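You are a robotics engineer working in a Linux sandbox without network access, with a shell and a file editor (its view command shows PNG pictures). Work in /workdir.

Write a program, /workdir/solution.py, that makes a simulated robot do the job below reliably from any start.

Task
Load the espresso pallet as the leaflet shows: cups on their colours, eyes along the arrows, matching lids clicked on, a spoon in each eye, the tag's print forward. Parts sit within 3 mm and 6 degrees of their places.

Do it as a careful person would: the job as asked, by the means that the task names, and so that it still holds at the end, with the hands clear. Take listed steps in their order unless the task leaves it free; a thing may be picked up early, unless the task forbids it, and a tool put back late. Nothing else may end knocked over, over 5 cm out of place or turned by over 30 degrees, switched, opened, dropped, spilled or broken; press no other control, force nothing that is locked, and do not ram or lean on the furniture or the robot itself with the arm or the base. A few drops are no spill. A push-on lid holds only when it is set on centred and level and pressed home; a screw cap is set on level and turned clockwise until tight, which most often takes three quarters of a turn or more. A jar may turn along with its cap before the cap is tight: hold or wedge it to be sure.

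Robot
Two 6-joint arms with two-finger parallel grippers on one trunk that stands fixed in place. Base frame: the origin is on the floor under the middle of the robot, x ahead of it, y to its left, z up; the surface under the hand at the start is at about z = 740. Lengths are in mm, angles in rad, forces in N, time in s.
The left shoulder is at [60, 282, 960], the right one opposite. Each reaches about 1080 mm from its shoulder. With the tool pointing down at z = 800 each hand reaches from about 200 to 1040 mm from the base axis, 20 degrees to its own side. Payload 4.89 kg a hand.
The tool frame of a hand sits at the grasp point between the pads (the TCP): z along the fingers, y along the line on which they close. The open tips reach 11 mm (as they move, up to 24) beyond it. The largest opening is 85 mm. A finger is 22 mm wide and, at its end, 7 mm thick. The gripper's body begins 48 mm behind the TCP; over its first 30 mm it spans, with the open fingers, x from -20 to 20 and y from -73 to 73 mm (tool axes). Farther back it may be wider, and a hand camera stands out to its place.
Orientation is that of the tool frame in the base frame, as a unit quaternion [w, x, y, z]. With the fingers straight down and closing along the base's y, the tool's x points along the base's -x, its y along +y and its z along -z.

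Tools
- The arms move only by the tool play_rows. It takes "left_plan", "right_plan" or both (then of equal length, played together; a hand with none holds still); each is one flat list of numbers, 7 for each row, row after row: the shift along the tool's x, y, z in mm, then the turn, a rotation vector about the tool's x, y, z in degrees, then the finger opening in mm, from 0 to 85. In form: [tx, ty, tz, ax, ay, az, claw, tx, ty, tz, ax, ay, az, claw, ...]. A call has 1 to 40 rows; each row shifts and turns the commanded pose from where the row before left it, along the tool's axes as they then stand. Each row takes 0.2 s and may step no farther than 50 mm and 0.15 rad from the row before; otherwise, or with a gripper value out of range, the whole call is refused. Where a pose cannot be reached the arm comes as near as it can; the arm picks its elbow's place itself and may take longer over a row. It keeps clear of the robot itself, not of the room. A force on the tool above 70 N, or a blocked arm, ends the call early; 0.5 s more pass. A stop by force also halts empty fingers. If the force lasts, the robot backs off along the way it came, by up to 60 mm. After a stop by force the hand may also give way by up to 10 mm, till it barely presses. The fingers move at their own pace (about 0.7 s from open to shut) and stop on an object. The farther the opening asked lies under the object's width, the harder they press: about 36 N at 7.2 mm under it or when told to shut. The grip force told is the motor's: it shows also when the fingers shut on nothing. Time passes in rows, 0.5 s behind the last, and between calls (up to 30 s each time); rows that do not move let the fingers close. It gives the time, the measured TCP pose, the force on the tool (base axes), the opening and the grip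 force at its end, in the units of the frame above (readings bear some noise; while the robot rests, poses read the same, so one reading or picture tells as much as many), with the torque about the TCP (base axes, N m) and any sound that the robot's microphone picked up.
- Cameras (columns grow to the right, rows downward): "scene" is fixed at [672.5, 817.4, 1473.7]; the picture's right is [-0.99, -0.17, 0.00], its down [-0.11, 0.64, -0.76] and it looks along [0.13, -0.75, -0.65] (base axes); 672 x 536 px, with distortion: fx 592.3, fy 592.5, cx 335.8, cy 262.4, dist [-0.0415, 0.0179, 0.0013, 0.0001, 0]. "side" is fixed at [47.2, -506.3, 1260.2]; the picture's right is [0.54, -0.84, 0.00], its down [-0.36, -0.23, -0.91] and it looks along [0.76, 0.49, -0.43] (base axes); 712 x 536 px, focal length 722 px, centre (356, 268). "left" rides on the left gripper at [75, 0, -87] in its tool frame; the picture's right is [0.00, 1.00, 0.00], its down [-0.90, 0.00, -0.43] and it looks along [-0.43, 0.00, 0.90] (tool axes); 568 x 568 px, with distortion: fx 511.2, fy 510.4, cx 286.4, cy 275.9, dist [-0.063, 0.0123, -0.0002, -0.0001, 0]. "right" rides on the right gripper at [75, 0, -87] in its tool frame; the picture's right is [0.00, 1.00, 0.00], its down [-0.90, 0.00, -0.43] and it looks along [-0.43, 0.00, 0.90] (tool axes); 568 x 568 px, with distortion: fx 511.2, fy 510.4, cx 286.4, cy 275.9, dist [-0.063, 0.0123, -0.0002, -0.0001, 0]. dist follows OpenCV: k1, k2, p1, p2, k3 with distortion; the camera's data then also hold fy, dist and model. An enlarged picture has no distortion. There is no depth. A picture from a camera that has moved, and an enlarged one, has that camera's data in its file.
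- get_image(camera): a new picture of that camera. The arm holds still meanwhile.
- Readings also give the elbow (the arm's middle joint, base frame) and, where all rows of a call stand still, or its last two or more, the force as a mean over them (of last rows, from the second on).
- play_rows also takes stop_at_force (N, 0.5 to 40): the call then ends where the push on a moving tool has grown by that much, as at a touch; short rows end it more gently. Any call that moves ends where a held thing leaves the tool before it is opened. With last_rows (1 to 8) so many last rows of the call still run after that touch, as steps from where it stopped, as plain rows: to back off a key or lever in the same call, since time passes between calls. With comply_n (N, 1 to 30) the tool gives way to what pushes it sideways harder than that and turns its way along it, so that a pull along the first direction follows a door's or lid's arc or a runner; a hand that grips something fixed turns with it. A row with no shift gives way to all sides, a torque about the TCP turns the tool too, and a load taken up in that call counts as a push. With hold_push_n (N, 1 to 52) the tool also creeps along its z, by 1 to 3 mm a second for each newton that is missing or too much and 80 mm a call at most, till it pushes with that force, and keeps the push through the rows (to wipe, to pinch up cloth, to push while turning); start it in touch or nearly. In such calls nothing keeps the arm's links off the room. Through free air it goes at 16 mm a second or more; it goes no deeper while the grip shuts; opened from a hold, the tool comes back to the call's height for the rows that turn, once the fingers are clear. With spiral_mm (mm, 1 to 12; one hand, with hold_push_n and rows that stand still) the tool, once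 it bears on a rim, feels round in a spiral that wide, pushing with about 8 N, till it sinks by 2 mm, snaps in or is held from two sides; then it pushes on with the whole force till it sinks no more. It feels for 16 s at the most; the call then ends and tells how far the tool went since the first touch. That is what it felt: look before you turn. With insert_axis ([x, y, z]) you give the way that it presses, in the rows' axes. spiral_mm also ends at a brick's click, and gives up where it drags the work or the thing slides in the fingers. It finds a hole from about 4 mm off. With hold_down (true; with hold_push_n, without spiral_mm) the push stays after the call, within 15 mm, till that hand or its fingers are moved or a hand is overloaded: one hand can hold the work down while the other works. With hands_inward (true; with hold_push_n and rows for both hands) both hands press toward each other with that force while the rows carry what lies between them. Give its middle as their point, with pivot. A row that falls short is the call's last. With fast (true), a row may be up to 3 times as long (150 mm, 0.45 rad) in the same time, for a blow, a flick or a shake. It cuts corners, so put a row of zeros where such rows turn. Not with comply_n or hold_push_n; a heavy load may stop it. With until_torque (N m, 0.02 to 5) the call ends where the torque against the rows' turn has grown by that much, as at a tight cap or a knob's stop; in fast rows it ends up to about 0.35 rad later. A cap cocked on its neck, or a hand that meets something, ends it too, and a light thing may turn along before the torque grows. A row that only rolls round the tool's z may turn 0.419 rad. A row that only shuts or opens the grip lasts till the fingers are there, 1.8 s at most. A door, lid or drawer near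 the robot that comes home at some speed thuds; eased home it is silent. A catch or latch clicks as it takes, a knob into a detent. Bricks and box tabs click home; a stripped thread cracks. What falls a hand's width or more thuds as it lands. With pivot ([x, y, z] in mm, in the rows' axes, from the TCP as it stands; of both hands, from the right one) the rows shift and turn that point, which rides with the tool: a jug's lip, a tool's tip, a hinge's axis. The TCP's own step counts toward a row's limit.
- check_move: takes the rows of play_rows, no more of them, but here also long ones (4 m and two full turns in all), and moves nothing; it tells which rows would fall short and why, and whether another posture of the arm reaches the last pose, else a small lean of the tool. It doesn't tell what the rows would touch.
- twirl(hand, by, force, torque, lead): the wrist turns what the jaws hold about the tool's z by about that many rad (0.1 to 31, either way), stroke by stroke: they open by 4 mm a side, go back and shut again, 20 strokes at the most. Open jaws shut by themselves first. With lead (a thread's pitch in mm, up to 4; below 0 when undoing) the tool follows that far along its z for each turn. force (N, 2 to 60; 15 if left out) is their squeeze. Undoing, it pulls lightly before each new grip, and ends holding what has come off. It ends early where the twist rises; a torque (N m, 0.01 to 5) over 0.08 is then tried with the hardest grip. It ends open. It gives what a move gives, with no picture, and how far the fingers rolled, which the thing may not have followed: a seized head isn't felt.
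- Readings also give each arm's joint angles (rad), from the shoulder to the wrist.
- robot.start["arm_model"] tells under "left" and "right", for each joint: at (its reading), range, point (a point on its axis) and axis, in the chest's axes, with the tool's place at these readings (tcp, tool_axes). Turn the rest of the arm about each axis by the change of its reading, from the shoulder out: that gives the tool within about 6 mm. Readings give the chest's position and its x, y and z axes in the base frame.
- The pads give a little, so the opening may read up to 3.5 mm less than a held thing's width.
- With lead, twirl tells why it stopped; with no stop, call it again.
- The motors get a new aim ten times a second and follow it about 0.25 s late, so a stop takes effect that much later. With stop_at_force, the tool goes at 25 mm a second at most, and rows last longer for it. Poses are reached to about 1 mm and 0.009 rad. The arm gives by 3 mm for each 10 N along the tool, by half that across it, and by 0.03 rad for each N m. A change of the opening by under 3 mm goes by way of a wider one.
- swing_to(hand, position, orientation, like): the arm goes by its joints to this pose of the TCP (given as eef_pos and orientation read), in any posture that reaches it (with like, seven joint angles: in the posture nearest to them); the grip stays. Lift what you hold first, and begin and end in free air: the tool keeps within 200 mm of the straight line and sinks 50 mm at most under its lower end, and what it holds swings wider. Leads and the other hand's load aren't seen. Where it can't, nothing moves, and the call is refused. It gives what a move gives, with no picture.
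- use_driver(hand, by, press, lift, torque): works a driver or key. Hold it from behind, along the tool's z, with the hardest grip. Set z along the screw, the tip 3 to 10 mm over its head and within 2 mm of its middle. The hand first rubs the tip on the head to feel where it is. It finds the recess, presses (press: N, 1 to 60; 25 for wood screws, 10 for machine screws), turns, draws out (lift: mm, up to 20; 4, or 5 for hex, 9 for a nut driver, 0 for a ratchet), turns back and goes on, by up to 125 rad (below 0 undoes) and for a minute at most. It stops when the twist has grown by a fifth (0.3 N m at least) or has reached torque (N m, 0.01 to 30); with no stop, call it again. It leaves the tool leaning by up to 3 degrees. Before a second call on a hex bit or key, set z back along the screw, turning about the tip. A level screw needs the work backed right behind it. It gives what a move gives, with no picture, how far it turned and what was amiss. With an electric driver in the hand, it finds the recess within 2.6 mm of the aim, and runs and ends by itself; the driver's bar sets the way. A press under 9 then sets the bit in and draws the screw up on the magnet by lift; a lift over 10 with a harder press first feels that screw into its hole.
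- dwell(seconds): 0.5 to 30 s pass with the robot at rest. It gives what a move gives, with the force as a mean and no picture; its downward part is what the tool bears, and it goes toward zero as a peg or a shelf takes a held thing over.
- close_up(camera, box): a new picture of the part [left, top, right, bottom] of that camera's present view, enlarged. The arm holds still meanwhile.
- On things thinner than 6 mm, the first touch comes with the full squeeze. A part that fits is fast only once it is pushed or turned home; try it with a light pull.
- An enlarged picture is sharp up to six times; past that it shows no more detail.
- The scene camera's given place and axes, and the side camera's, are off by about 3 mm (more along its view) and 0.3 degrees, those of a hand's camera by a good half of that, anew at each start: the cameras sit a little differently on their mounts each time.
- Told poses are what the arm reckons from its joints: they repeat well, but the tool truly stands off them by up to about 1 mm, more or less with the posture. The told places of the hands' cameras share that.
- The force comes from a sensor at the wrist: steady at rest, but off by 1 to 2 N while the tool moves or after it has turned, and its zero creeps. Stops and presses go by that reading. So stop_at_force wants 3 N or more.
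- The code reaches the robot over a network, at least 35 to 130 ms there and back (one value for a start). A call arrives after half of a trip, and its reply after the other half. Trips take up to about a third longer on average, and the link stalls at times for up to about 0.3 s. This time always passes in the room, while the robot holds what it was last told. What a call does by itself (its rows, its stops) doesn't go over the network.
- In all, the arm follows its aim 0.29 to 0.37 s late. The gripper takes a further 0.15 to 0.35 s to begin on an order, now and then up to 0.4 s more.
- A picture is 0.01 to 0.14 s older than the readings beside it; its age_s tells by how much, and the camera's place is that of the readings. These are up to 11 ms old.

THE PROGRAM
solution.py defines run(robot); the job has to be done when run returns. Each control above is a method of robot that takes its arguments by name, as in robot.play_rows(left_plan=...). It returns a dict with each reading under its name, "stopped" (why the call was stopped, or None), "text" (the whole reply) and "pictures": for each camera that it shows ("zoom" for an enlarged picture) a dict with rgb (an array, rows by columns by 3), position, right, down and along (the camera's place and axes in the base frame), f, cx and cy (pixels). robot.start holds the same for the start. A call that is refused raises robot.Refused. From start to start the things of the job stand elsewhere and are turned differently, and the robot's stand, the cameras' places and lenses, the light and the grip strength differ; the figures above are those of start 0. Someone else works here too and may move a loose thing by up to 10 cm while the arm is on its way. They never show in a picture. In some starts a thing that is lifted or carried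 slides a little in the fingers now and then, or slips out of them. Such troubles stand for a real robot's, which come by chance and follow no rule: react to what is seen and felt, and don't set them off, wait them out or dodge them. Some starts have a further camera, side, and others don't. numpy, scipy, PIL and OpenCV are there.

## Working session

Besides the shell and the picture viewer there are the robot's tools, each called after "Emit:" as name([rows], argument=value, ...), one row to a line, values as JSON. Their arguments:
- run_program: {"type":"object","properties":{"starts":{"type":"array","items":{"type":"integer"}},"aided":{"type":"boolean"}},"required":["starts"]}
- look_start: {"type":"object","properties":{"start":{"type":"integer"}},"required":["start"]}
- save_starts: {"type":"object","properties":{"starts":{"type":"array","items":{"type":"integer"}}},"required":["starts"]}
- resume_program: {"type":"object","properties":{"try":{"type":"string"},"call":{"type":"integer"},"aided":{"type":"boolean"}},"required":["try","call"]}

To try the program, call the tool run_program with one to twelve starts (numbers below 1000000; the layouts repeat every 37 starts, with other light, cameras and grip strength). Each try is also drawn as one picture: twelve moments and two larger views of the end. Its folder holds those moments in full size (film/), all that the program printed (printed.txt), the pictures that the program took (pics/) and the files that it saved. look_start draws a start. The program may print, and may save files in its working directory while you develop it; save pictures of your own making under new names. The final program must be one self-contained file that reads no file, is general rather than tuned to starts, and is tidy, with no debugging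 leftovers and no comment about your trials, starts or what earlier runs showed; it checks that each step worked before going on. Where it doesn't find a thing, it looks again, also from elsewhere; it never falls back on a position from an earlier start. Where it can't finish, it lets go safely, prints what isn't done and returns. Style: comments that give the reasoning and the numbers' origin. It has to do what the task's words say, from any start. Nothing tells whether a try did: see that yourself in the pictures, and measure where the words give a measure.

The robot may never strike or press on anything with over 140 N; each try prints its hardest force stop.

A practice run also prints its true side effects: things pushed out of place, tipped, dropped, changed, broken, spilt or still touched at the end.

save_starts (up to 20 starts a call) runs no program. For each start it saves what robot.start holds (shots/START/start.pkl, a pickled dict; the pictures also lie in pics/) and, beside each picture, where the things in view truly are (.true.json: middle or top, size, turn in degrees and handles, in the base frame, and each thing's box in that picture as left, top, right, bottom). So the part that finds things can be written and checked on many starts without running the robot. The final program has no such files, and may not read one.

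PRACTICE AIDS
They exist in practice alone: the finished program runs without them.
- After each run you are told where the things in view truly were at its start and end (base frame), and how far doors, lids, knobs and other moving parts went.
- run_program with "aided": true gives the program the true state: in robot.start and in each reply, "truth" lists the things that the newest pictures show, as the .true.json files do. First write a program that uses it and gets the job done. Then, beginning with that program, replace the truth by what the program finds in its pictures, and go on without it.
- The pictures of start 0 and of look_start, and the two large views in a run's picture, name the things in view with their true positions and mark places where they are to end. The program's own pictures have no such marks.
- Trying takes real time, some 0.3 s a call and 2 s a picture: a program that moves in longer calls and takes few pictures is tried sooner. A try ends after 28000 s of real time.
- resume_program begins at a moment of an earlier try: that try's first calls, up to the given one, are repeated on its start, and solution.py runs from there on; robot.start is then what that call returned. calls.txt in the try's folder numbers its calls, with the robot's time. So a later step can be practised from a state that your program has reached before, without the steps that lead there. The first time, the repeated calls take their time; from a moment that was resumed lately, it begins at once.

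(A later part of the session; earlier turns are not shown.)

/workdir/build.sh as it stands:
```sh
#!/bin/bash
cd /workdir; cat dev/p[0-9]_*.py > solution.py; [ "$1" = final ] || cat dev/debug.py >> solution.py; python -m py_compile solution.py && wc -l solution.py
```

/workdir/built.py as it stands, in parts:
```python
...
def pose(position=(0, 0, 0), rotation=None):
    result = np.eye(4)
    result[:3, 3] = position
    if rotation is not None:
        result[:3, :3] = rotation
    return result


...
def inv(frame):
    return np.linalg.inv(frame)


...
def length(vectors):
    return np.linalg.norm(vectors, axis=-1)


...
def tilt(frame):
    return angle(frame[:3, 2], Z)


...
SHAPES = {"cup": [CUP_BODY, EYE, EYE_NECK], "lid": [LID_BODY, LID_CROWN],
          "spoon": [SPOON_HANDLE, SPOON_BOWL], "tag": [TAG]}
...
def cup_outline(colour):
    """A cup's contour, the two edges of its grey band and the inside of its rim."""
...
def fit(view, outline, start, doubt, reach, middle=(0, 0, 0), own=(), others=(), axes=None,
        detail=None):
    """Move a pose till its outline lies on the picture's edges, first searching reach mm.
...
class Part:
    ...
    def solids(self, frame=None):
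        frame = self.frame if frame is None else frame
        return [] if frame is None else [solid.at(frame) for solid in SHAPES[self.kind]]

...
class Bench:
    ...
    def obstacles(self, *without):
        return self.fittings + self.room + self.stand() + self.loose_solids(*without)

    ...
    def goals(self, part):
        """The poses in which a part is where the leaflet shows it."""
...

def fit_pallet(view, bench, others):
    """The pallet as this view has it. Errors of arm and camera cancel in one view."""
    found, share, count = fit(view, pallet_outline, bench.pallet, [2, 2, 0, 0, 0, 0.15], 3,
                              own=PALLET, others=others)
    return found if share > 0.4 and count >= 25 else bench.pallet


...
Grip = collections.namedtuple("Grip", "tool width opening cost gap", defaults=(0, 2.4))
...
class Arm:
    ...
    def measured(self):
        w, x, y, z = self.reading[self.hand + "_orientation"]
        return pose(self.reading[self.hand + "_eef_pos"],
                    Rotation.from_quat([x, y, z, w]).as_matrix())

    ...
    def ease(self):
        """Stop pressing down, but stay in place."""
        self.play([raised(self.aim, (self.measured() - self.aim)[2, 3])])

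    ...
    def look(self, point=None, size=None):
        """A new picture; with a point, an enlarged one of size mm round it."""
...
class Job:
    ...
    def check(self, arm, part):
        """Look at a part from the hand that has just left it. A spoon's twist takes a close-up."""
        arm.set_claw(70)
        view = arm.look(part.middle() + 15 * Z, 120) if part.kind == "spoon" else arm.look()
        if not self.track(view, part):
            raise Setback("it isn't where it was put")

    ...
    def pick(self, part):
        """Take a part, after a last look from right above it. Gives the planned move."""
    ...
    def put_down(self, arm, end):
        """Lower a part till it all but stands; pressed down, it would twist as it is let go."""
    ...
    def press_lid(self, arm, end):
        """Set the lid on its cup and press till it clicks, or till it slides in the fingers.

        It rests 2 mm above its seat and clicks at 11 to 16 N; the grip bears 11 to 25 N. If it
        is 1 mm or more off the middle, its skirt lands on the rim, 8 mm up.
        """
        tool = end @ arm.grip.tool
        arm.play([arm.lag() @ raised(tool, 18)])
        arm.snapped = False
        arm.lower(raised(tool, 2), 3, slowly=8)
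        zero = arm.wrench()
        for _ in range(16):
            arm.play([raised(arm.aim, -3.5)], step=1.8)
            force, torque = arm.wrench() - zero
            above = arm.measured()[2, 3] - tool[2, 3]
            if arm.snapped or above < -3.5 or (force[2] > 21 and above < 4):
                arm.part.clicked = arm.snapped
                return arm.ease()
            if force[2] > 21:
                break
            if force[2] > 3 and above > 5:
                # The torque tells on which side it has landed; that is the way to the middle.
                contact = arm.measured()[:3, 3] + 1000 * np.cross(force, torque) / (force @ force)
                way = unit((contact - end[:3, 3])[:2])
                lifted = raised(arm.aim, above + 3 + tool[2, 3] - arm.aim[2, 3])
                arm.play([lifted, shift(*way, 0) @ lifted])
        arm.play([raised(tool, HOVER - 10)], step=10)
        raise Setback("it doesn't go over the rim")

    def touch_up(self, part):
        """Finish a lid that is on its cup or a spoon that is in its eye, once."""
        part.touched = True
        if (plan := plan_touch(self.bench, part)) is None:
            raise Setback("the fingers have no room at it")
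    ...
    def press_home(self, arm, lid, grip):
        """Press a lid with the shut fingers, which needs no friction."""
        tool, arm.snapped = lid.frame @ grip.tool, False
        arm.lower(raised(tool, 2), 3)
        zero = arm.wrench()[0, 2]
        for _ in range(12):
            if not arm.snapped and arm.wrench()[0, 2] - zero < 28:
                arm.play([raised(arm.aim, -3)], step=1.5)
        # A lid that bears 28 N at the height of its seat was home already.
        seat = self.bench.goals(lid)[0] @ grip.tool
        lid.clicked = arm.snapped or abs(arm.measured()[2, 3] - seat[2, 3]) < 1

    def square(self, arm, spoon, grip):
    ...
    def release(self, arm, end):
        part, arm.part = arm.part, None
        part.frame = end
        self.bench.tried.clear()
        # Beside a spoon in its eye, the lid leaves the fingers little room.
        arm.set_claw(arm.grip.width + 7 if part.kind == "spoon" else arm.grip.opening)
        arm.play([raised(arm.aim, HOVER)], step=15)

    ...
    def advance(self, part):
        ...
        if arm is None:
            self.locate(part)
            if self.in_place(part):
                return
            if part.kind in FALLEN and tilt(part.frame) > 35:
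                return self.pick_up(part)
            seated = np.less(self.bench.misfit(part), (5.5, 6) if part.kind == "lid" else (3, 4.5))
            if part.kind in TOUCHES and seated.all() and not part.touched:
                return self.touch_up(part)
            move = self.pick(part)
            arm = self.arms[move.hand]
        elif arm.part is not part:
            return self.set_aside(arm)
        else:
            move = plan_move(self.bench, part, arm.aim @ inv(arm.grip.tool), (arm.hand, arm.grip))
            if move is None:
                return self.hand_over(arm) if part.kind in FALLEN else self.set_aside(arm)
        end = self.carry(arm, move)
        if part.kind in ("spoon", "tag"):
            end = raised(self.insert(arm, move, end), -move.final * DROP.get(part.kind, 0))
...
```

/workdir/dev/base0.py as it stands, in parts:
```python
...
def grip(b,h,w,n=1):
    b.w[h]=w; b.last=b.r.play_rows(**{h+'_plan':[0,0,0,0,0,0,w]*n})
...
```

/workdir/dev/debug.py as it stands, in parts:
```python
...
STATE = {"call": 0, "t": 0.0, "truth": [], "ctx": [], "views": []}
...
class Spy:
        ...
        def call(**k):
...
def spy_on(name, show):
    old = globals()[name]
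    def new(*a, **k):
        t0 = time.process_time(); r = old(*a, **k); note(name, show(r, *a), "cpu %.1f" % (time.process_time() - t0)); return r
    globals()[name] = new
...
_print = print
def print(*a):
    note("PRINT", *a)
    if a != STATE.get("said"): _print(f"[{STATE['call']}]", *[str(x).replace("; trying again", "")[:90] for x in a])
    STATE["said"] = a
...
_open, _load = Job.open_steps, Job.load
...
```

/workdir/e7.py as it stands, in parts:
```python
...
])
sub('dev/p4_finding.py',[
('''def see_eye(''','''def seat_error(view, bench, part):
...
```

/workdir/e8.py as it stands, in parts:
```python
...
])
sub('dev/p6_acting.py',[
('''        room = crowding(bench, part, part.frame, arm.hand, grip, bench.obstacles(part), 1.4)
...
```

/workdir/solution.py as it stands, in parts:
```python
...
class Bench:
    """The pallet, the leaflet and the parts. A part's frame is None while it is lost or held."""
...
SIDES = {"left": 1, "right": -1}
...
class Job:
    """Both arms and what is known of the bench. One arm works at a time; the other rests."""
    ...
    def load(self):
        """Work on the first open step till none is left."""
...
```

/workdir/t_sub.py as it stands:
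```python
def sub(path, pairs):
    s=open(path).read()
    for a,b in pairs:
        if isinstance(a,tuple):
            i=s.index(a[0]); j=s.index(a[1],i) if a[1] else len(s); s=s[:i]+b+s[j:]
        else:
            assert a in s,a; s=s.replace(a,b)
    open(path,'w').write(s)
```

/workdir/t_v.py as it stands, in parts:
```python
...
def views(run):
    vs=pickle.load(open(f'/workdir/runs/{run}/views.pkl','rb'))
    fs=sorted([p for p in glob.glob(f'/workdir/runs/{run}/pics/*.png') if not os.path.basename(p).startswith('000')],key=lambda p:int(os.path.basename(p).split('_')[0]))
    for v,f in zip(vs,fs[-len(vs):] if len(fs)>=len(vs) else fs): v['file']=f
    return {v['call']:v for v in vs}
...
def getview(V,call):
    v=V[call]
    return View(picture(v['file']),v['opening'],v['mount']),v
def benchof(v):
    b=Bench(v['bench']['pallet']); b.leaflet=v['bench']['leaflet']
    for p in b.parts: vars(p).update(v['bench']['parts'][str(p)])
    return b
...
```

```bash
cd /workdir && export OMP_NUM_THREADS=1 OPENBLAS_NUM_THREADS=1 && rm -rf dev_bak6 && cp -r dev dev_bak6 && python - <<'EOF'
from t_sub import sub
sub('dev/p6_acting.py',[
('''                arm.part.clicked = arm.snapped
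                return arm.ease()
''','''                # The arm lags, so the click may come as late as the next call.
                arm.ease()
                arm.part.clicked = arm.snapped
                return
'''),
('''        # A lid that bears 28 N at the height of its seat was home already.
        seat = self.bench.goals(lid)[0] @ grip.tool
        lid.clicked = arm.snapped or abs(arm.measured()[2, 3] - seat[2, 3]) < 1
''','''        arm.ease()
        lid.clicked |= arm.snapped

    def pull_lid(self, lid):
        """Lift a lid that has made no click. If its cup comes along it is on, and both go back.

        Otherwise it stays in the hand, to be set on anew.
        """
        cup, seat = self.bench.cups[lid.colour], lid.frame
        arm = self.arms[self.pick(lid).hand]
        if not left_standing(arm.look(), self.bench, cup, seat, arm.grip):
            self.put_down(arm, seat)
            self.release(arm, seat)
            lid.clicked = True
            self.check(arm, lid)
'''),
('''                return self.touch_up(part)
''','''                return self.touch_up(part)
            if part.kind == "lid" and seated.all():
                return self.pull_lid(part)
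''')])
sub('dev/p4_finding.py',[('''def fit_pallet(view, bench, others):
''','''def left_standing(view, bench, cup, seat, grip):
    """Whether a cup shows better in its ring than hanging from the lid that was lifted off it."""
    lid = view.tool @ inv(grip.tool)
    others = bench.obstacles(cup) + bench.lids[cup.colour].solids(lid)
    fits = [fit(view, cup_outline(cup.colour), frame, [1.5, 1.5, 1, 1, 1, 0], 3,
                own=SHAPES["cup"], others=others)
            for frame in (cup.frame, lid @ inv(seat) @ cup.frame)]
    # Each point of the outline that is found speaks for a pose, each that is missing against it.
    standing, hanging = ((share - 0.5) * count for _, share, count in fits)
    return standing > hanging


def fit_pallet(view, bench, others):
''')])
EOF
./build.sh final; awk 'length>100' solution.py; cp solution.py final_v3.py
cat > t_ls.py <<'EOF'
from t_v import *
import built
n=0;res=[]
for r in sorted(glob.glob('runs/039*/views.pkl')+glob.glob('runs/043*/views.pkl')):
    run=r.split('/')[1]; V=views(run)
    for c,v in V.items():
        if not v['held'] or 'lid' not in v['held'][0]: continue
        b=benchof(v); cup=b.cups[v['held'][0].split()[0]]; view,_=getview(V,c); grip=Grip(*v['held'][1])
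        lid=view.tool@inv(grip.tool)
        if cup.frame is None or length((lid-cup.frame)[:2,3])>8: continue
        seat=pose(cup.frame[:3,3]+54*Z,lid[:3,:3]); out=[]
        old=built.fit
        def spy(*a,**k):
            x=old(*a,**k); out.append((round(x[1],2),x[2])); return x
        built.fit=spy; ok=left_standing(view,b,cup,seat,grip); built.fit=old
        res.append((ok,out,round(180-tilt(view.tool)),run[-3:],c))
print(len(res),'standing',sum(r[0] for r in res))
for r in sorted(res,key=lambda r:(r[1][0][0]-.5)*r[1][0][1]-(r[1][1][0]-.5)*r[1][1][1])[:8]: print(r)
print(res[0],res[10])
EOF
timeout 200 python t_ls.py; grep -h see_offered runs/0[34]*/log.txt | grep -v "trueT 9\|^$" | awk '{for(i=1;i<=NF;i++) if($i=="yaw") y=$(i+1); if (y>90||y<-90) b++; n++} END {print n, b}'
```

```text
2547 solution.py
56 standing 56
(True, [(0.83, 59), (1.0, 5)], 8, '218', 164)
(True, [(0.64, 76), (0.34, 41)], 0, '213', 150)
(True, [(0.64, 80), (0.38, 64)], 8, '213', 80)
(True, [(0.65, 74), (0.09, 23)], 0, '223', 134)
(True, [(0.59, 85), (0.29, 65)], 8, '279', 145)
(True, [(0.84, 65), (0.0, 0)], 8, '215', 173)
(True, [(0.61, 75), (0.25, 58)], 0, '221', 149)
(True, [(0.62, 86), (0.31, 67)], 8, '213', 132)
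(True, [(0.87, 127), (0.27, 72)], 32, '212', 86) (True, [(0.63, 85), (0.09, 52)], 8, '214', 151)
60 18
```

```bash
cd /workdir && ./build.sh && cat >> solution.py <<'EOF'
spy_on("left_standing", lambda r, v, b, c, *a: f"{r} " + str([(t["name"][-3:], t["centre"]) for t in STATE["truth"] if length(np.array(t["centre"][:2]) - c.frame[:2, 3]) < 15]))
def run(robot):
    import json
    from PIL import Image
    w, x, y, z = robot.start["right_orientation"]
    up = Rotation.from_quat([x, y, z, w]).as_matrix().T @ [0, 0, 13.0]
    robot.play_rows(right_plan=[*map(float, up), 0, 0, 0, 0] * 5)
    r = dict(robot.play_rows(right_plan=[0, 0, 0, 0, 0, 0, 70]))
    r["pictures"] = {}
    for h in SIDES:
        f = f"/workdir/runs/042_start279/pics/000_{h}"
        r["pictures"][h] = dict(json.load(open(f + ".json")), rgb=np.array(Image.open(f + ".png").convert("RGB")))
    spy = Spy(robot); spy.start = r
    job = Job(spy)
    s = [s for s in pickle.load(open("/workdir/runs/043_start279/states.pkl", "rb")) if s["call"] == 156][0]
    b = job.bench = Bench(s["pallet"]); b.leaflet = s["leaflet"]
    for p in b.parts: vars(p).update(s["parts"][str(p)])
    for h, a in job.arms.items(): a.mount, a.mount_share, a.claw = s["mounts"][h], 1, 70
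    Job.open_steps = lambda s: [p for p in _open(s) if p.kind in ("cup", "lid") and p.colour != "yellow"]
    try:
        for c in ("red", "blue", "orange"):
            b.lids[c].clicked, b.lids[c].touched = False, True
            job.load()
    except Exception:
        _print(traceback.format_exc())
    for l in open("log.txt"):
        if any(k in l for k in ("left_standing", "snap", "INSPECT", "PRINT")): _print(l[:170].rstrip())
EOF
python -m py_compile solution.py && python -c "
import pickle;print([s['call'] for s in pickle.load(open('runs/043_start279/states.pkl','rb'))])"; cp solution.py t_harness2.py
```

```text
2672 solution.py
[16, 48, 66, 85, 103, 120, 136, 156, 175]
```

Emit:
resume_program(try="042_start279", call=167, aided=true)

```text
start 279: the program ran to its end; ended at 396 s after 41 calls; force stops 0; side effects: none; picture: runs/045_start279/film.png
truly, at the start (base frame, mm): espresso cup middle [708.0, 84.0, 759.0], turned 85.0 degrees; tasting spoon middle [815.0, -215.0, 787.0], turned -90.0 degrees; espresso cup middle [856.0, 158.0, 779.0], turned -85.0 degrees; tasting spoon middle [815.0, -265.0, 787.0], turned -90.0 degrees; espresso cup middle [1006.0, 84.0, 779.0], turned 85.0 degrees; tasting spoon middle [815.0, -315.0, 787.0], turned -90.0 degrees; espresso cup middle [933.0, 294.0, 771.0], turned 29.0 degrees; tasting spoon middle [815.0, -365.0, 787.0], turned -90.0 degrees; batch tag middle [800.0, 135.0, 766.0], turned -90.0 degrees; espresso lid middle [999.0, -485.0, 747.0], turned -1.0 degrees; espresso lid middle [743.0, -246.0, 752.0], turned 40.0 degrees; espresso lid middle [795.0, -431.0, 753.0], turned -36.0 degrees; espresso lid middle [950.0, -256.0, 755.0], turned -96.0 degrees
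truly, at the end (base frame, mm): espresso cup middle [971.0, -31.0, 799.0], turned 92.0 degrees; tasting spoon middle [815.0, -215.0, 787.0], turned -90.0 degrees; espresso cup middle [971.0, -139.0, 799.0], turned -90.0 degrees; tasting spoon middle [815.0, -265.0, 787.0], turned -90.0 degrees; espresso cup middle [882.0, -33.0, 799.0], turned 90.0 degrees; tasting spoon middle [815.0, -315.0, 787.0], turned -90.0 degrees; espresso cup middle [881.0, -138.0, 799.0], turned -89.0 degrees; tasting spoon middle [815.0, -365.0, 787.0], turned -90.0 degrees; batch tag middle [800.0, 135.0, 766.0], turned -90.0 degrees; espresso lid middle [971.0, -39.0, 829.0], turned 63.0 degrees; espresso lid middle [971.0, -130.0, 829.0], turned -154.0 degrees; espresso lid middle [882.0, -42.0, 830.0], turned 55.0 degrees; espresso lid middle [950.0, -256.0, 755.0], turned -96.0 degrees; espresso pallet middle [915.0, -85.0, 765.0], turned -90.0 degrees; cup set board middle [900.0, -85.0, 768.0], turned -90.0 degrees; cup pallet leaflet middle [1156.0, -74.0, 873.0], turned -91.0 degrees
[  7 350.9] left_standing False [('cup', [882.0, -32.0, 853.0]), ('lid', [882.0, -41.0, 883.0])] cpu 0.1
[ 13 359.2] INSPECT red lid [0.1 0.1] ok
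[ 20 369.4] left_standing False [('cup', [972.0, -31.0, 853.0]), ('lid', [972.0, -40.0, 883.0])] cpu 0.1
[ 26 377.5] INSPECT blue lid [0.1 0.2] ok
[ 33 388.0] left_standing False [('cup', [971.0, -139.0, 853.0]), ('lid', [971.0, -131.0, 883.0])] cpu 0.1
[ 39 395.5] INSPECT orange lid [0.1 0.2] ok
```

```bash
cd /workdir && ./build.sh final && cmp solution.py final_v3.py && echo final
```

```text
2547 solution.py
final
```

Emit:
run_program(starts=[259,260,261,262,263,264,265,266,267,268,269,270])

```text
start 259: the program ran to its end; ended at 562 s after 298 calls; force stops 0; side effects: none; picture: runs/046_start259/film.png
truly, at the start (base frame, mm): espresso cup middle [797.0, 398.0, 771.0], turned -79.0 degrees; tasting spoon middle [715.0, -115.0, 787.0], turned -90.0 degrees; espresso cup middle [597.0, 159.0, 754.0], turned 127.0 degrees; tasting spoon middle [715.0, -165.0, 787.0], turned -90.0 degrees; espresso cup middle [988.0, 308.0, 771.0], turned 163.0 degrees; tasting spoon middle [715.0, -215.0, 787.0], turned -90.0 degrees; espresso cup middle [884.0, 241.0, 779.0], turned 136.0 degrees; tasting spoon middle [715.0, -265.0, 787.0], turned -90.0 degrees; batch tag middle [700.0, 235.0, 766.0], turned -90.0 degrees; espresso lid middle [635.0, -303.0, 751.0], turned 93.0 degrees; espresso lid middle [891.0, -281.0, 755.0], turned -3.0 degrees; espresso lid middle [1019.0, -282.0, 747.0], turned -57.0 degrees; espresso lid middle [649.0, -43.0, 753.0], turned 170.0 degrees; espresso pallet middle [815.0, 15.0, 765.0], turned -90.0 degrees; cup set board middle [800.0, 15.0, 768.0], turned -90.0 degrees
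truly, at the end (base frame, mm): espresso cup middle [871.0, 68.0, 799.0], turned 90.0 degrees; tasting spoon middle [872.0, 97.0, 809.0], turned 88.0 degrees; espresso cup middle [871.0, -39.0, 799.0], turned -92.0 degrees; tasting spoon middle [782.0, 97.0, 809.0], turned 88.0 degrees; espresso cup middle [782.0, 68.0, 799.0], turned 90.0 degrees; tasting spoon middle [869.0, -69.0, 809.0], turned -91.0 degrees; espresso cup middle [781.0, -40.0, 799.0], turned -91.0 degrees; tasting spoon middle [780.0, -69.0, 809.0], turned -91.0 degrees; batch tag middle [720.0, 14.0, 786.0], turned -90.0 degrees; espresso lid middle [871.0, 59.0, 829.0], turned -177.0 degrees; espresso lid middle [871.0, -31.0, 829.0], turned 14.0 degrees; espresso lid middle [782.0, 60.0, 829.0], turned -12.0 degrees; espresso lid middle [781.0, -31.0, 829.0], turned -176.0 degrees
orange lid: stopped in row 3 (right hand): the held thing left the tool; the commanded pose is now the measured one; trying again

start 260: the program ran to its end; ended at 600 s after 305 calls; force stops 0; side effects: none; picture: runs/046_start260/film.png
truly, at the start (base frame, mm): espresso cup middle [679.0, 255.0, 771.0], turned -32.0 degrees; tasting spoon middle [765.0, -115.0, 787.0], turned -90.0 degrees; espresso cup middle [985.0, 281.0, 779.0], turned 62.0 degrees; tasting spoon middle [765.0, -165.0, 787.0], turned -90.0 degrees; espresso cup middle [808.0, 270.0, 779.0], turned 37.0 degrees; tasting spoon middle [765.0, -215.0, 787.0], turned -90.0 degrees; espresso cup middle [679.0, 59.0, 771.0], turned -156.0 degrees; tasting spoon middle [765.0, -265.0, 787.0], turned -90.0 degrees; batch tag middle [750.0, 235.0, 766.0], turned -90.0 degrees; espresso lid middle [864.0, -369.0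, 747.0], turned 151.0 degrees; espresso lid middle [848.0, -199.0, 755.0], turned 16.0 degrees; espresso lid middle [657.0, -137.0, 747.0], turned 109.0 degrees; espresso lid middle [684.0, -257.0, 751.0], turned 122.0 degrees
truly, at the end (base frame, mm): espresso cup middle [921.0, 68.0, 799.0], turned 90.0 degrees; tasting spoon middle [921.0, 97.0, 809.0], turned 90.0 degrees; espresso cup middle [921.0, -40.0, 799.0], turned -91.0 degrees; tasting spoon middle [830.0, 98.0, 809.0], turned 90.0 degrees; espresso cup middle [830.0, 69.0, 799.0], turned 90.0 degrees; tasting spoon middle [920.0, -69.0, 809.0], turned -90.0 degrees; espresso cup middle [830.0, -38.0, 799.0], turned -90.0 degrees; tasting spoon middle [830.0, -69.0, 809.0], turned -89.0 degrees; batch tag middle [771.0, 16.0, 786.0], turned -90.0 degrees; espresso lid middle [921.0, 60.0, 829.0], turned -164.0 degrees; espresso lid middle [921.0, -31.0, 829.0], turned -75.0 degrees; espresso lid middle [830.0, 60.0, 829.0], turned 125.0 degrees; espresso lid middle [830.0, -30.0, 829.0], turned 138.0 degrees

start 261: the program ran to its end; ended at 515 s after 286 calls; force stops 0; side effects: none; picture: runs/046_start261/film.png
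truly, at the start (base frame, mm): espresso cup middle [833.0, 240.0, 779.0], turned -52.0 degrees; tasting spoon middle [715.0, -65.0, 787.0], turned -90.0 degrees; espresso cup middle [821.0, 353.0, 779.0], turned 102.0 degrees; tasting spoon middle [715.0, -115.0, 787.0], turned -90.0 degrees; espresso cup middle [665.0, 384.0, 779.0], turned 60.0 degrees; tasting spoon middle [715.0, -165.0, 787.0], turned -90.0 degrees; espresso cup middle [1011.0, 360.0, 771.0], turned -32.0 degrees; tasting spoon middle [715.0, -215.0, 787.0], turned -90.0 degrees; batch tag middle [700.0, 285.0, 766.0], turned -90.0 degrees; espresso lid middle [875.0, -287.0, 752.0], turned 136.0 degrees; espresso lid middle [777.0, -275.0, 754.0], turned -88.0 degrees; espresso lid middle [890.0, -100.0, 755.0], turned -90.0 degrees; espresso lid middle [645.0, 75.0, 752.0], turned 8.0 degrees; espresso pallet middle [815.0, 65.0, 765.0], turned -90.0 degrees; cup set board middle [800.0, 65.0, 768.0], turned -90.0 degrees
truly, at the end (base frame, mm): espresso cup middle [870.0, 119.0, 799.0], turned 90.0 degrees; tasting spoon middle [870.0, 149.0, 809.0], turned 90.0 degrees; espresso cup middle [871.0, 12.0, 799.0], turned -90.0 degrees; tasting spoon middle [781.0, 150.0, 809.0], turned 89.0 degrees; espresso cup middle [780.0, 120.0, 799.0], turned 90.0 degrees; tasting spoon middle [872.0, -17.0, 809.0], turned -88.0 degrees; espresso cup middle [780.0, 11.0, 799.0], turned -89.0 degrees; tasting spoon middle [781.0, -18.0, 809.0], turned -89.0 degrees; batch tag middle [720.0, 65.0, 786.0], turned -90.0 degrees; espresso lid middle [870.0, 110.0, 829.0], turned -103.0 degrees; espresso lid middle [871.0, 20.0, 829.0], turned 18.0 degrees; espresso lid middle [780.0, 111.0, 829.0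], turned -90.0 degrees; espresso lid middle [780.0, 20.0, 829.0], turned -7.0 degrees

start 262: the program ran to its end; ended at 559 s after 284 calls; force stops 0; side effects: none; picture: runs/046_start262/film.png
truly, at the start (base frame, mm): espresso cup middle [754.0, 282.0, 779.0], turned 1.0 degrees; tasting spoon middle [715.0, -15.0, 787.0], turned -90.0 degrees; espresso cup middle [836.0, 476.0, 771.0], turned 140.0 degrees; tasting spoon middle [715.0, -65.0, 787.0], turned -90.0 degrees; espresso cup middle [715.0, 505.0, 765.0], turned 112.0 degrees; tasting spoon middle [715.0, -115.0, 787.0], turned -90.0 degrees; espresso cup middle [618.0, 318.0, 771.0], turned -96.0 degrees; tasting spoon middle [715.0, -165.0, 787.0], turned -90.0 degrees; batch tag middle [700.0, 335.0, 766.0], turned -90.0 degrees; espresso lid middle [904.0, -227.0, 753.0], turned 168.0 degrees; espresso lid middle [646.0, -204.0, 752.0], turned 27.0 degrees; espresso lid middle [882.0, -39.0, 755.0], turned 21.0 degrees; espresso lid middle [649.0, -45.0, 753.0], turned 11.0 degrees; espresso pallet middle [815.0, 115.0, 765.0], turned -90.0 degrees; cup set board middle [800.0, 115.0, 768.0], turned -90.0 degrees
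truly, at the end (base frame, mm): espresso cup middle [871.0, 170.0, 799.0], turned 90.0 degrees; tasting spoon middle [871.0, 198.0, 809.0], turned 90.0 degrees; espresso cup middle [870.0, 62.0, 799.0], turned -91.0 degrees; tasting spoon middle [781.0, 199.0, 809.0], turned 91.0 degrees; espresso cup middle [782.0, 169.0, 799.0], turned 91.0 degrees; tasting spoon middle [869.0, 32.0, 809.0], turned -90.0 degrees; espresso cup middle [781.0, 60.0, 799.0], turned -90.0 degrees; tasting spoon middle [781.0, 30.0, 809.0], turned -90.0 degrees; batch tag middle [721.0, 115.0, 786.0], turned -90.0 degrees; espresso lid middle [871.0, 161.0, 829.0], turned -75.0 degrees; espresso lid middle [870.0, 70.0, 829.0], turned 132.0 degrees; espresso lid middle [782.0, 161.0, 829.0], turned 21.0 degrees; espresso lid middle [781.0, 69.0, 829.0], turned -3.0 degrees
blue cup: it lies otherwise than it seemed; trying again
blue cup: it lies otherwise than it seemed; trying again
red cup: it lies otherwise than it seemed; trying again
blue spoon: it slipped out as it was lifted; trying again

start 263: the program ran to its end; ended at 521 s after 271 calls; force stops 0; side effects: none; picture: runs/046_start263/film.png
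truly, at the start (base frame, mm): espresso cup middle [788.0, 195.0, 779.0], turned -83.0 degrees; tasting spoon middle [715.0, -115.0, 787.0], turned -90.0 degrees; espresso cup middle [887.0, 218.0, 779.0], turned -160.0 degrees; tasting spoon middle [715.0, -165.0, 787.0], turned -90.0 degrees; espresso cup middle [621.0, 81.0, 771.0], turned -176.0 degrees; tasting spoon middle [715.0, -215.0, 787.0], turned -90.0 degrees; espresso cup middle [981.0, 376.0, 771.0], turned 127.0 degrees; tasting spoon middle [715.0, -265.0, 787.0], turned -90.0 degrees; batch tag middle [700.0, 235.0, 766.0], turned -90.0 degrees; espresso lid middle [647.0, -309.0, 752.0], turned -3.0 degrees; espresso lid middle [767.0, -335.0, 752.0], turned 150.0 degrees; espresso lid middle [947.0, -252.0, 754.0], turned 41.0 degrees; espresso lid middle [650.0, -95.0, 753.0], turned 25.0 degrees
truly, at the end (base frame, mm): espresso cup middle [871.0, 68.0, 799.0], turned 89.0 degrees; tasting spoon middle [871.0, 98.0, 809.0], turned 88.0 degrees; espresso cup middle [871.0, -38.0, 799.0], turned -90.0 degrees; tasting spoon middle [781.0, 99.0, 809.0], turned 90.0 degrees; espresso cup middle [782.0, 70.0, 799.0], turned 92.0 degrees; tasting spoon middle [872.0, -67.0, 809.0], turned -89.0 degrees; espresso cup middle [781.0, -37.0, 799.0], turned -90.0 degrees; tasting spoon middle [781.0, -66.0, 809.0], turned -91.0 degrees; batch tag middle [721.0, 15.0, 786.0], turned -90.0 degrees; espresso lid middle [871.0, 60.0, 829.0], turned 161.0 degrees; espresso lid middle [871.0, -29.0, 829.0], turned -120.0 degrees; espresso lid middle [782.0, 61.0, 829.0], turned 87.0 degrees; espresso lid middle [781.0, -29.0, 829.0], turned 37.0 degrees

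start 264: the program ran to its end; ended at 654 s after 321 calls; force stops 0; side effects: none; picture: runs/046_start264/film.png
truly, at the start (base frame, mm): espresso cup middle [726.0, 283.0, 771.0], turned 161.0 degrees; tasting spoon middle [815.0, -15.0, 787.0], turned -90.0 degrees; espresso cup middle [945.0, 307.0, 779.0], turned 26.0 degrees; tasting spoon middle [815.0, -65.0, 787.0], turned -90.0 degrees; espresso cup middle [952.0, 420.0, 779.0], turned -78.0 degrees; tasting spoon middle [815.0, -115.0, 787.0], turned -90.0 degrees; espresso cup middle [728.0, 129.0, 771.0], turned -154.0 degrees; tasting spoon middle [815.0, -165.0, 787.0], turned -90.0 degrees; batch tag middle [800.0, 335.0, 766.0], turned -90.0 degrees; espresso lid middle [906.0, -151.0, 755.0], turned -156.0 degrees; espresso lid middle [725.0, -136.0, 747.0], turned -165.0 degrees; espresso lid middle [1006.0, -196.0, 755.0], turned -49.0 degrees; espresso lid middle [750.0, -240.0, 751.0], turned 47.0 degrees; espresso pallet middle [915.0, 115.0, 765.0], turned -90.0 degrees
truly, at the end (base frame, mm): espresso cup middle [971.0, 167.0, 799.0], turned 90.0 degrees; tasting spoon middle [971.0, 197.0, 809.0], turned 87.0 degrees; espresso cup middle [970.0, 60.0, 799.0], turned -90.0 degrees; tasting spoon middle [880.0, 197.0, 809.0], turned 89.0 degrees; espresso cup middle [880.0, 168.0, 799.0], turned 89.0 degrees; tasting spoon middle [971.0, 31.0, 809.0], turned -90.0 degrees; espresso cup middle [880.0, 60.0, 799.0], turned -89.0 degrees; tasting spoon middle [881.0, 31.0, 809.0], turned -90.0 degrees; batch tag middle [820.0, 115.0, 786.0], turned -90.0 degrees; espresso lid middle [971.0, 159.0, 829.0], turned -161.0 degrees; espresso lid middle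 [970.0, 69.0, 829.0], turned -139.0 degrees; espresso lid middle [880.0, 159.0, 829.0], turned -14.0 degrees; espresso lid middle [880.0, 69.0, 829.0], turned 152.0 degrees
blue lid: stopped in row 2 (left hand): the held thing left the tool; the commanded pose is now the measured one; trying again

start 265: the program ran to its end; ended at 537 s after 286 calls; force stops 0; side effects: none; picture: runs/046_start265/film.png
truly, at the start (base frame, mm): espresso cup middle [956.0, 438.0, 771.0], turned 97.0 degrees; tasting spoon middle [765.0, -115.0, 787.0], turned -90.0 degrees; espresso cup middle [923.0, 261.0, 779.0], turned -126.0 degrees; tasting spoon middle [765.0, -165.0, 787.0], turned -90.0 degrees; espresso cup middle [685.0, 268.0, 771.0], turned -98.0 degrees; tasting spoon middle [765.0, -215.0, 787.0], turned -90.0 degrees; espresso cup middle [660.0, 52.0, 771.0], turned -136.0 degrees; tasting spoon middle [765.0, -265.0, 787.0], turned -90.0 degrees; batch tag middle [750.0, 235.0, 766.0], turned -90.0 degrees; espresso lid middle [850.0, -135.0, 755.0], turned 88.0 degrees; espresso lid middle [778.0, -386.0, 747.0], turned -115.0 degrees; espresso lid middle [841.0, -245.0, 755.0], turned -159.0 degrees; espresso lid middle [677.0, -242.0, 747.0], turned 40.0 degrees
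truly, at the end (base frame, mm): espresso cup middle [921.0, 68.0, 799.0], turned 90.0 degrees; tasting spoon middle [922.0, 98.0, 809.0], turned 88.0 degrees; espresso cup middle [922.0, -39.0, 799.0], turned -90.0 degrees; tasting spoon middle [831.0, 98.0, 809.0], turned 89.0 degrees; espresso cup middle [831.0, 68.0, 799.0], turned 89.0 degrees; tasting spoon middle [922.0, -68.0, 809.0], turned -90.0 degrees; espresso cup middle [832.0, -38.0, 799.0], turned -90.0 degrees; tasting spoon middle [832.0, -67.0, 809.0], turned -92.0 degrees; batch tag middle [770.0, 15.0, 786.0], turned -90.0 degrees; espresso lid middle [921.0, 60.0, 829.0], turned 117.0 degrees; espresso lid middle [922.0, -30.0, 829.0], turned -71.0 degrees; espresso lid middle [830.0, 60.0, 829.0], turned -131.0 degrees; espresso lid middle [832.0, -29.0, 829.0], turned 56.0 degrees
blue lid: it lies otherwise than it seemed; trying again

start 266: the program ran to its end; ended at 459 s after 259 calls; force stops 0; side effects: none; picture: runs/046_start266/film.png
truly, at the start (base frame, mm): espresso cup middle [925.0, 226.0, 779.0], turned 18.0 degrees; tasting spoon middle [715.0, -165.0, 787.0], turned -90.0 degrees; espresso cup middle [682.0, 271.0, 779.0], turned -61.0 degrees; tasting spoon middle [715.0, -215.0, 787.0], turned -90.0 degrees; espresso cup middle [644.0, 28.0, 776.0], turned 35.0 degrees; tasting spoon middle [715.0, -265.0, 787.0], turned -90.0 degrees; espresso cup middle [803.0, 166.0, 779.0], turned 16.0 degrees; tasting spoon middle [715.0, -315.0, 787.0], turned -90.0 degrees; batch tag middle [700.0, 185.0, 766.0], turned -90.0 degrees; espresso lid middle [886.0, -229.0, 755.0], turned 81.0 degrees; espresso lid middle [648.0, -255.0, 753.0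], turned -39.0 degrees; espresso lid middle [633.0, -98.0, 751.0], turned -147.0 degrees; espresso lid middle [793.0, -455.0, 747.0], turned 47.0 degrees
truly, at the end (base frame, mm): espresso cup middle [871.0, 18.0, 799.0], turned 90.0 degrees; tasting spoon middle [872.0, 48.0, 809.0], turned 88.0 degrees; espresso cup middle [871.0, -89.0, 799.0], turned -89.0 degrees; tasting spoon middle [782.0, 48.0, 809.0], turned 88.0 degrees; espresso cup middle [781.0, 19.0, 799.0], turned 89.0 degrees; tasting spoon middle [870.0, -118.0, 809.0], turned -92.0 degrees; espresso cup middle [781.0, -89.0, 799.0], turned -90.0 degrees; tasting spoon middle [781.0, -119.0, 809.0], turned -91.0 degrees; batch tag middle [720.0, -35.0, 786.0], turned -90.0 degrees; espresso lid middle [871.0, 10.0, 829.0], turned 109.0 degrees; espresso lid middle [870.0, -81.0, 829.0], turned -129.0 degrees; espresso lid middle [781.0, 11.0, 829.0], turned -148.0 degrees; espresso lid middle [781.0, -80.0, 829.0], turned 77.0 degrees

start 267: the program ran to its end; ended at 553 s after 287 calls; force stops 0; side effects: none; picture: runs/046_start267/film.png
truly, at the start (base frame, mm): espresso cup middle [868.0, 206.0, 779.0], turned 29.0 degrees; tasting spoon middle [715.0, -115.0, 787.0], turned -90.0 degrees; espresso cup middle [633.0, 288.0, 771.0], turned -135.0 degrees; tasting spoon middle [715.0, -165.0, 787.0], turned -90.0 degrees; espresso cup middle [739.0, 398.0, 759.0], turned 13.0 degrees; tasting spoon middle [715.0, -215.0, 787.0], turned -90.0 degrees; espresso cup middle [1007.0, 334.0, 771.0], turned 29.0 degrees; tasting spoon middle [715.0, -265.0, 787.0], turned -90.0 degrees; batch tag middle [700.0, 235.0, 766.0], turned -90.0 degrees; espresso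 lid middle [654.0, -111.0, 754.0], turned -83.0 degrees; espresso lid middle [850.0, -398.0, 747.0], turned -7.0 degrees; espresso lid middle [924.0, -162.0, 755.0], turned -14.0 degrees; espresso lid middle [742.0, -387.0, 747.0], turned 77.0 degrees; espresso pallet middle [815.0, 15.0, 765.0], turned -90.0 degrees; cup set board middle [800.0, 15.0, 768.0], turned -90.0 degrees
truly, at the end (base frame, mm): espresso cup middle [872.0, 68.0, 799.0], turned 90.0 degrees; tasting spoon middle [871.0, 97.0, 809.0], turned 90.0 degrees; espresso cup middle [871.0, -38.0, 799.0], turned -89.0 degrees; tasting spoon middle [781.0, 98.0, 809.0], turned 90.0 degrees; espresso cup middle [781.0, 69.0, 799.0], turned 90.0 degrees; tasting spoon middle [871.0, -68.0, 809.0], turned -89.0 degrees; espresso cup middle [780.0, -39.0, 799.0], turned -90.0 degrees; tasting spoon middle [780.0, -68.0, 809.0], turned -90.0 degrees; batch tag middle [720.0, 14.0, 786.0], turned -90.0 degrees; espresso lid middle [872.0, 59.0, 829.0], turned 22.0 degrees; espresso lid middle [871.0, -30.0, 829.0], turned 39.0 degrees; espresso lid middle [781.0, 61.0, 829.0], turned 1.0 degrees; espresso lid middle [780.0, -31.0, 829.0], turned 106.0 degrees
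blue spoon: it slipped out as it was lifted; trying again

start 268: the program ran to its end; ended at 578 s after 324 calls; force stops 0; side effects: none; picture: runs/046_start268/film.png
truly, at the start (base frame, mm): espresso cup middle [609.0, 327.0, 759.0], turned 86.0 degrees; tasting spoon middle [715.0, -65.0, 787.0], turned -90.0 degrees; espresso cup middle [890.0, 285.0, 779.0], turned 53.0 degrees; tasting spoon middle [715.0, -115.0, 787.0], turned -90.0 degrees; espresso cup middle [802.0, 454.0, 759.0], turned -6.0 degrees; tasting spoon middle [715.0, -165.0, 787.0], turned -90.0 degrees; espresso cup middle [925.0, 480.0, 771.0], turned -9.0 degrees; tasting spoon middle [715.0, -215.0, 787.0], turned -90.0 degrees; batch tag middle [700.0, 285.0, 766.0], turned -90.0 degrees; espresso lid middle [620.0, -105.0, 747.0], turned -60.0 degrees; espresso lid middle [654.0, -300.0, 747.0], turned -41.0 degrees; espresso lid middle [767.0, -284.0, 752.0], turned -106.0 degrees; espresso lid middle [1035.0, -207.0, 747.0], turned -5.0 degrees; espresso pallet middle [815.0, 65.0, 765.0], turned -90.0 degrees; cup set board middle [800.0, 65.0, 768.0], turned -90.0 degrees
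truly, at the end (base frame, mm): espresso cup middle [870.0, 119.0, 799.0], turned 90.0 degrees; tasting spoon middle [870.0, 149.0, 809.0], turned 88.0 degrees; espresso cup middle [870.0, 11.0, 799.0], turned -89.0 degrees; tasting spoon middle [781.0, 149.0, 809.0], turned 88.0 degrees; espresso cup middle [781.0, 120.0, 799.0], turned 90.0 degrees; tasting spoon middle [870.0, -18.0, 809.0], turned -89.0 degrees; espresso cup middle [780.0, 11.0, 799.0], turned -89.0 degrees; tasting spoon middle [781.0, -18.0, 809.0], turned -88.0 degrees; batch tag middle [720.0, 66.0, 786.0], turned -90.0 degrees; espresso lid middle [870.0, 111.0, 829.0], turned -45.0 degrees; espresso lid middle [870.0, 20.0, 829.0], turned -25.0 degrees; espresso lid middle [781.0, 111.0, 829.0], turned 0.0 degrees; espresso lid middle [780.0, 20.0, 829.0], turned 27.0 degrees
red cup: it lies otherwise than it seemed; trying again

start 269: the program ran to its end; ended at 479 s after 279 calls; force stops 0; side effects: none; picture: runs/046_start269/film.png
truly, at the start (base frame, mm): espresso cup middle [766.0, 361.0, 771.0], turned -110.0 degrees; tasting spoon middle [765.0, -165.0, 787.0], turned -90.0 degrees; espresso cup middle [960.0, 266.0, 779.0], turned -80.0 degrees; tasting spoon middle [765.0, -215.0, 787.0], turned -90.0 degrees; espresso cup middle [681.0, 44.0, 771.0], turned 133.0 degrees; tasting spoon middle [765.0, -265.0, 787.0], turned -90.0 degrees; espresso cup middle [867.0, 123.0, 779.0], turned -105.0 degrees; tasting spoon middle [765.0, -315.0, 787.0], turned -90.0 degrees; batch tag middle [750.0, 185.0, 766.0], turned -90.0 degrees; espresso lid middle [769.0, -368.0, 755.0], turned 88.0 degrees; espresso lid middle [974.0, -355.0, 754.0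], turned -149.0 degrees; espresso lid middle [948.0, -251.0, 755.0], turned -133.0 degrees; espresso lid middle [687.0, -169.0, 752.0], turned -11.0 degrees; espresso pallet middle [865.0, -35.0, 765.0], turned -90.0 degrees; cup set board middle [850.0, -35.0, 768.0], turned -90.0 degrees
truly, at the end (base frame, mm): espresso cup middle [922.0, 18.0, 799.0], turned 90.0 degrees; tasting spoon middle [923.0, 48.0, 809.0], turned 87.0 degrees; espresso cup middle [921.0, -87.0, 799.0], turned -90.0 degrees; tasting spoon middle [832.0, 48.0, 809.0], turned 90.0 degrees; espresso cup middle [831.0, 18.0, 799.0], turned 90.0 degrees; tasting spoon middle [921.0, -117.0, 809.0], turned -91.0 degrees; espresso cup middle [832.0, -90.0, 799.0], turned -90.0 degrees; tasting spoon middle [832.0, -119.0, 809.0], turned -90.0 degrees; batch tag middle [771.0, -35.0, 786.0], turned -90.0 degrees; espresso lid middle [922.0, 10.0, 829.0], turned 72.0 degrees; espresso lid middle [921.0, -79.0, 829.0], turned -89.0 degrees; espresso lid middle [831.0, 9.0, 829.0], turned -103.0 degrees; espresso lid middle [832.0, -81.0, 829.0], turned -11.0 degrees

start 270: the program ran to its end; ended at 551 s after 285 calls; force stops 0; side effects: none; picture: runs/046_start270/film.png
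truly, at the start (base frame, mm): espresso cup middle [825.0, 171.0, 779.0], turned -8.0 degrees; tasting spoon middle [715.0, -115.0, 787.0], turned -90.0 degrees; espresso cup middle [892.0, 406.0, 759.0], turned 163.0 degrees; tasting spoon middle [715.0, -165.0, 787.0], turned -90.0 degrees; espresso cup middle [675.0, 379.0, 771.0], turned 55.0 degrees; tasting spoon middle [715.0, -215.0, 787.0], turned -90.0 degrees; espresso cup middle [996.0, 308.0, 771.0], turned -114.0 degrees; tasting spoon middle [715.0, -265.0, 787.0], turned -90.0 degrees; batch tag middle [700.0, 235.0, 766.0], turned -90.0 degrees; espresso lid middle [604.0, -175.0, 747.0], turned 151.0 degrees; espresso lid middle [784.0, -394.0, 747.0], turned -15.0 degrees; espresso lid middle [929.0, -143.0, 755.0], turned -7.0 degrees; espresso lid middle [887.0, -303.0, 755.0], turned 93.0 degrees; espresso pallet middle [815.0, 15.0, 765.0], turned -90.0 degrees; cup set board middle [800.0, 15.0, 768.0], turned -90.0 degrees
truly, at the end (base frame, mm): espresso cup middle [871.0, 67.0, 799.0], turned 91.0 degrees; tasting spoon middle [870.0, 97.0, 809.0], turned 91.0 degrees; espresso cup middle [871.0, -37.0, 799.0], turned -89.0 degrees; tasting spoon middle [780.0, 99.0, 809.0], turned 90.0 degrees; espresso cup middle [781.0, 70.0, 799.0], turned 90.0 degrees; tasting spoon middle [871.0, -67.0, 809.0], turned -92.0 degrees; espresso cup middle [780.0, -39.0, 799.0], turned -90.0 degrees; tasting spoon middle [781.0, -69.0, 809.0], turned -90.0 degrees; batch tag middle [720.0, 14.0, 786.0], turned -90.0 degrees; espresso lid middle [871.0, 59.0, 829.0], turned -164.0 degrees; espresso lid middle [871.0, -29.0, 829.0], turned 31.0 degrees; espresso lid middle [781.0, 61.0, 829.0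], turned 8.0 degrees; espresso lid middle [780.0, -31.0, 829.0], turned 107.0 degrees
```

```bash
cd /workdir && cmp solution.py final_v3.py && echo same && wc -l solution.py && cat t_041.py && cat t_m41.py && ls -d */046* 2>/dev/null | head -20
```

```text
same
2547 solution.py
import numpy as np
# start: (tag xy at start, cups, spoons, tag, lids) from run_program's "truly at the end"
D={
236:((700,335),[(872,169,92),(872,62,-90),(782,170,91),(781,63,-90)],[(871,198,89),(781,199,90),(872,33,-90),(780,34,-90)],(720,115,-90),[(872,160),(872,71),(782,161),(781,71)]),
237:((700,185),[(870,20,90),(871,-88,-88),(780,17,90),(781,-89,-90)],[(870,49,90),(780,48,91),(872,-119,-90),(780,-118,-90)],(721,-35,-90),[(870,11),(871,-80),(780,9),(781,-80)]),
238:((700,335),[(870,167,91),(871,61,-90),(780,168,90),(780,60,-90)],[(870,197,90),(780,197,88),(871,32,-92),(780,31,-92)],(720,115,-90),[(871,159),(871,70),(781,159),(780,69)]),
239:((700,285),[(872,119,90),(871,12,-89),(781,119,90),(781,12,-89)],[(871,148,90),(780,148,89),(872,-17,-89),(780,-18,-88)],(720,65,-90),[(872,110),(871,20),(781,110),(781,20)]),
240:((700,335),[(870,167,90),(871,62,-90),(781,169,91),(781,62,-90)],[(870,197,89),(780,199,89),(872,32,-90),(781,33,-89)],(719,115,-90),[(870,159),(871,70),(781,160),(781,70)]),
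241:((700,235),[(870,69,90),(871,-40,-90),(781,68,90),(781,-38,-90)],[(871,98,89),(782,97,89),(871,-69,-89),(780,-67,-89)],(721,16,-90),[(870,60),(871,-31),(781,59),(781,-29)]),
242:((800,135),[(971,-30,90),(971,-137,-91),(882,-31,90),(881,-137,-90)],[(971,-1,85),(881,-1,90),(971,-167,-91),(881,-166,-92)],(819,-84,-90),[(971,-39),(971,-129),(882,-39),(881,-129)]),
243:((700,135),[(871,-31,91),(870,-138,-89),(781,-30,91),(781,-139,-90)],[(872,-2,88),(780,-1,91),(871,-168,-91),(781,-168,-92)],(720,-85,-90),[(872,-40),(870,-130),(781,-39),(781,-130)]),
244:((700,235),[(870,69,90),(870,-38,-90),(781,68,91),(780,-39,-90)],[(870,98,88),(780,98,89),(871,-67,-92),(780,-68,-91)],(720,15,-90),[(870,60),(870,-30),(781,59),(780,-30)]),
245:((750,285),[(922,119,91),(921,10,-90),(831,119,90),(831,11,-90)],[(921,148,90),(832,149,90),(920,-19,-90),(831,-19,-92)],(770,65,-90),[(922,110),(921,19),(831,111),(831,20)]),
246:((750,285),[(920,119,90),(921,13,-90),(831,118,91),(831,12,-89)],[(921,149,90),(830,148,88),(921,-16,-92),(831,-17,-90)],(770,66,-90),[(920,111),(921,21),(831,110),(830,21)]),
247:((700,285),[(871,120,89),(871,12,-91),(782,120,90),(781,11,-91)],[(871,149,88),(781,149,90),(870,-17,-87),(780,-17,-90)],(720,65,-90),[(871,111),(871,20),(782,111),(781,20)]),
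}
def ev(D):
  for s,(t0,c,sp,tg,l) in D.items():
    P=np.array(t0)+(115,-220)
    def e(ps,dy):
        r=[];a=[]
        for p in ps:
            q=np.array(p[:2])-P
            n=np.array([56 if q[0]>11 else -34, dy*np.sign(q[1])])
            r.append(np.linalg.norm(q-n))
            if len(p)>2:a.append(abs(p[2]-90*np.sign(q[1])))
        return max(r),max(a or [0])
    print(s,'cup %.1f mm %d deg'%e(c,53.6),'| spoon %.1f mm %d deg'%e(sp,83.2),'| lid %.1f'%e(l,45)[0],'| tag %.1f mm %d deg'%(np.linalg.norm(np.array(tg[:2])-P-(-95,0)),abs(tg[2]+90)))
if __name__=='__main__': ev(D)
import sys,glob,os
from PIL import Image, ImageDraw
run=sys.argv[1]
ds=sorted(glob.glob(f'runs/{run}_start*'))
which=int(sys.argv[2]); out=sys.argv[3]
W=400
m=Image.new('RGB',(W*4,W*3))
for i,d in enumerate(ds[:12]):
    ps=sorted(glob.glob(d+'/pics/*.png'),key=lambda p:int(os.path.basename(p).split('_')[0]))
    if which==0:
        p=[q for q in ps if 'zoom' in q][-1]
    else:
        p=[q for q in ps if 'zoom' not in q][-which]
    im=Image.open(p).convert('RGB').resize((W,W))
    ImageDraw.Draw(im).text((4,4),d.split('start')[1]+' '+os.path.basename(p),fill='white')
    m.paste(im,(W*(i%4),W*(i//4)))
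m.save(out)
runs/046_start259
runs/046_start260
runs/046_start261
runs/046_start262
runs/046_start263
runs/046_start264
runs/046_start265
runs/046_start266
runs/046_start267
runs/046_start268
runs/046_start269
runs/046_start270
```

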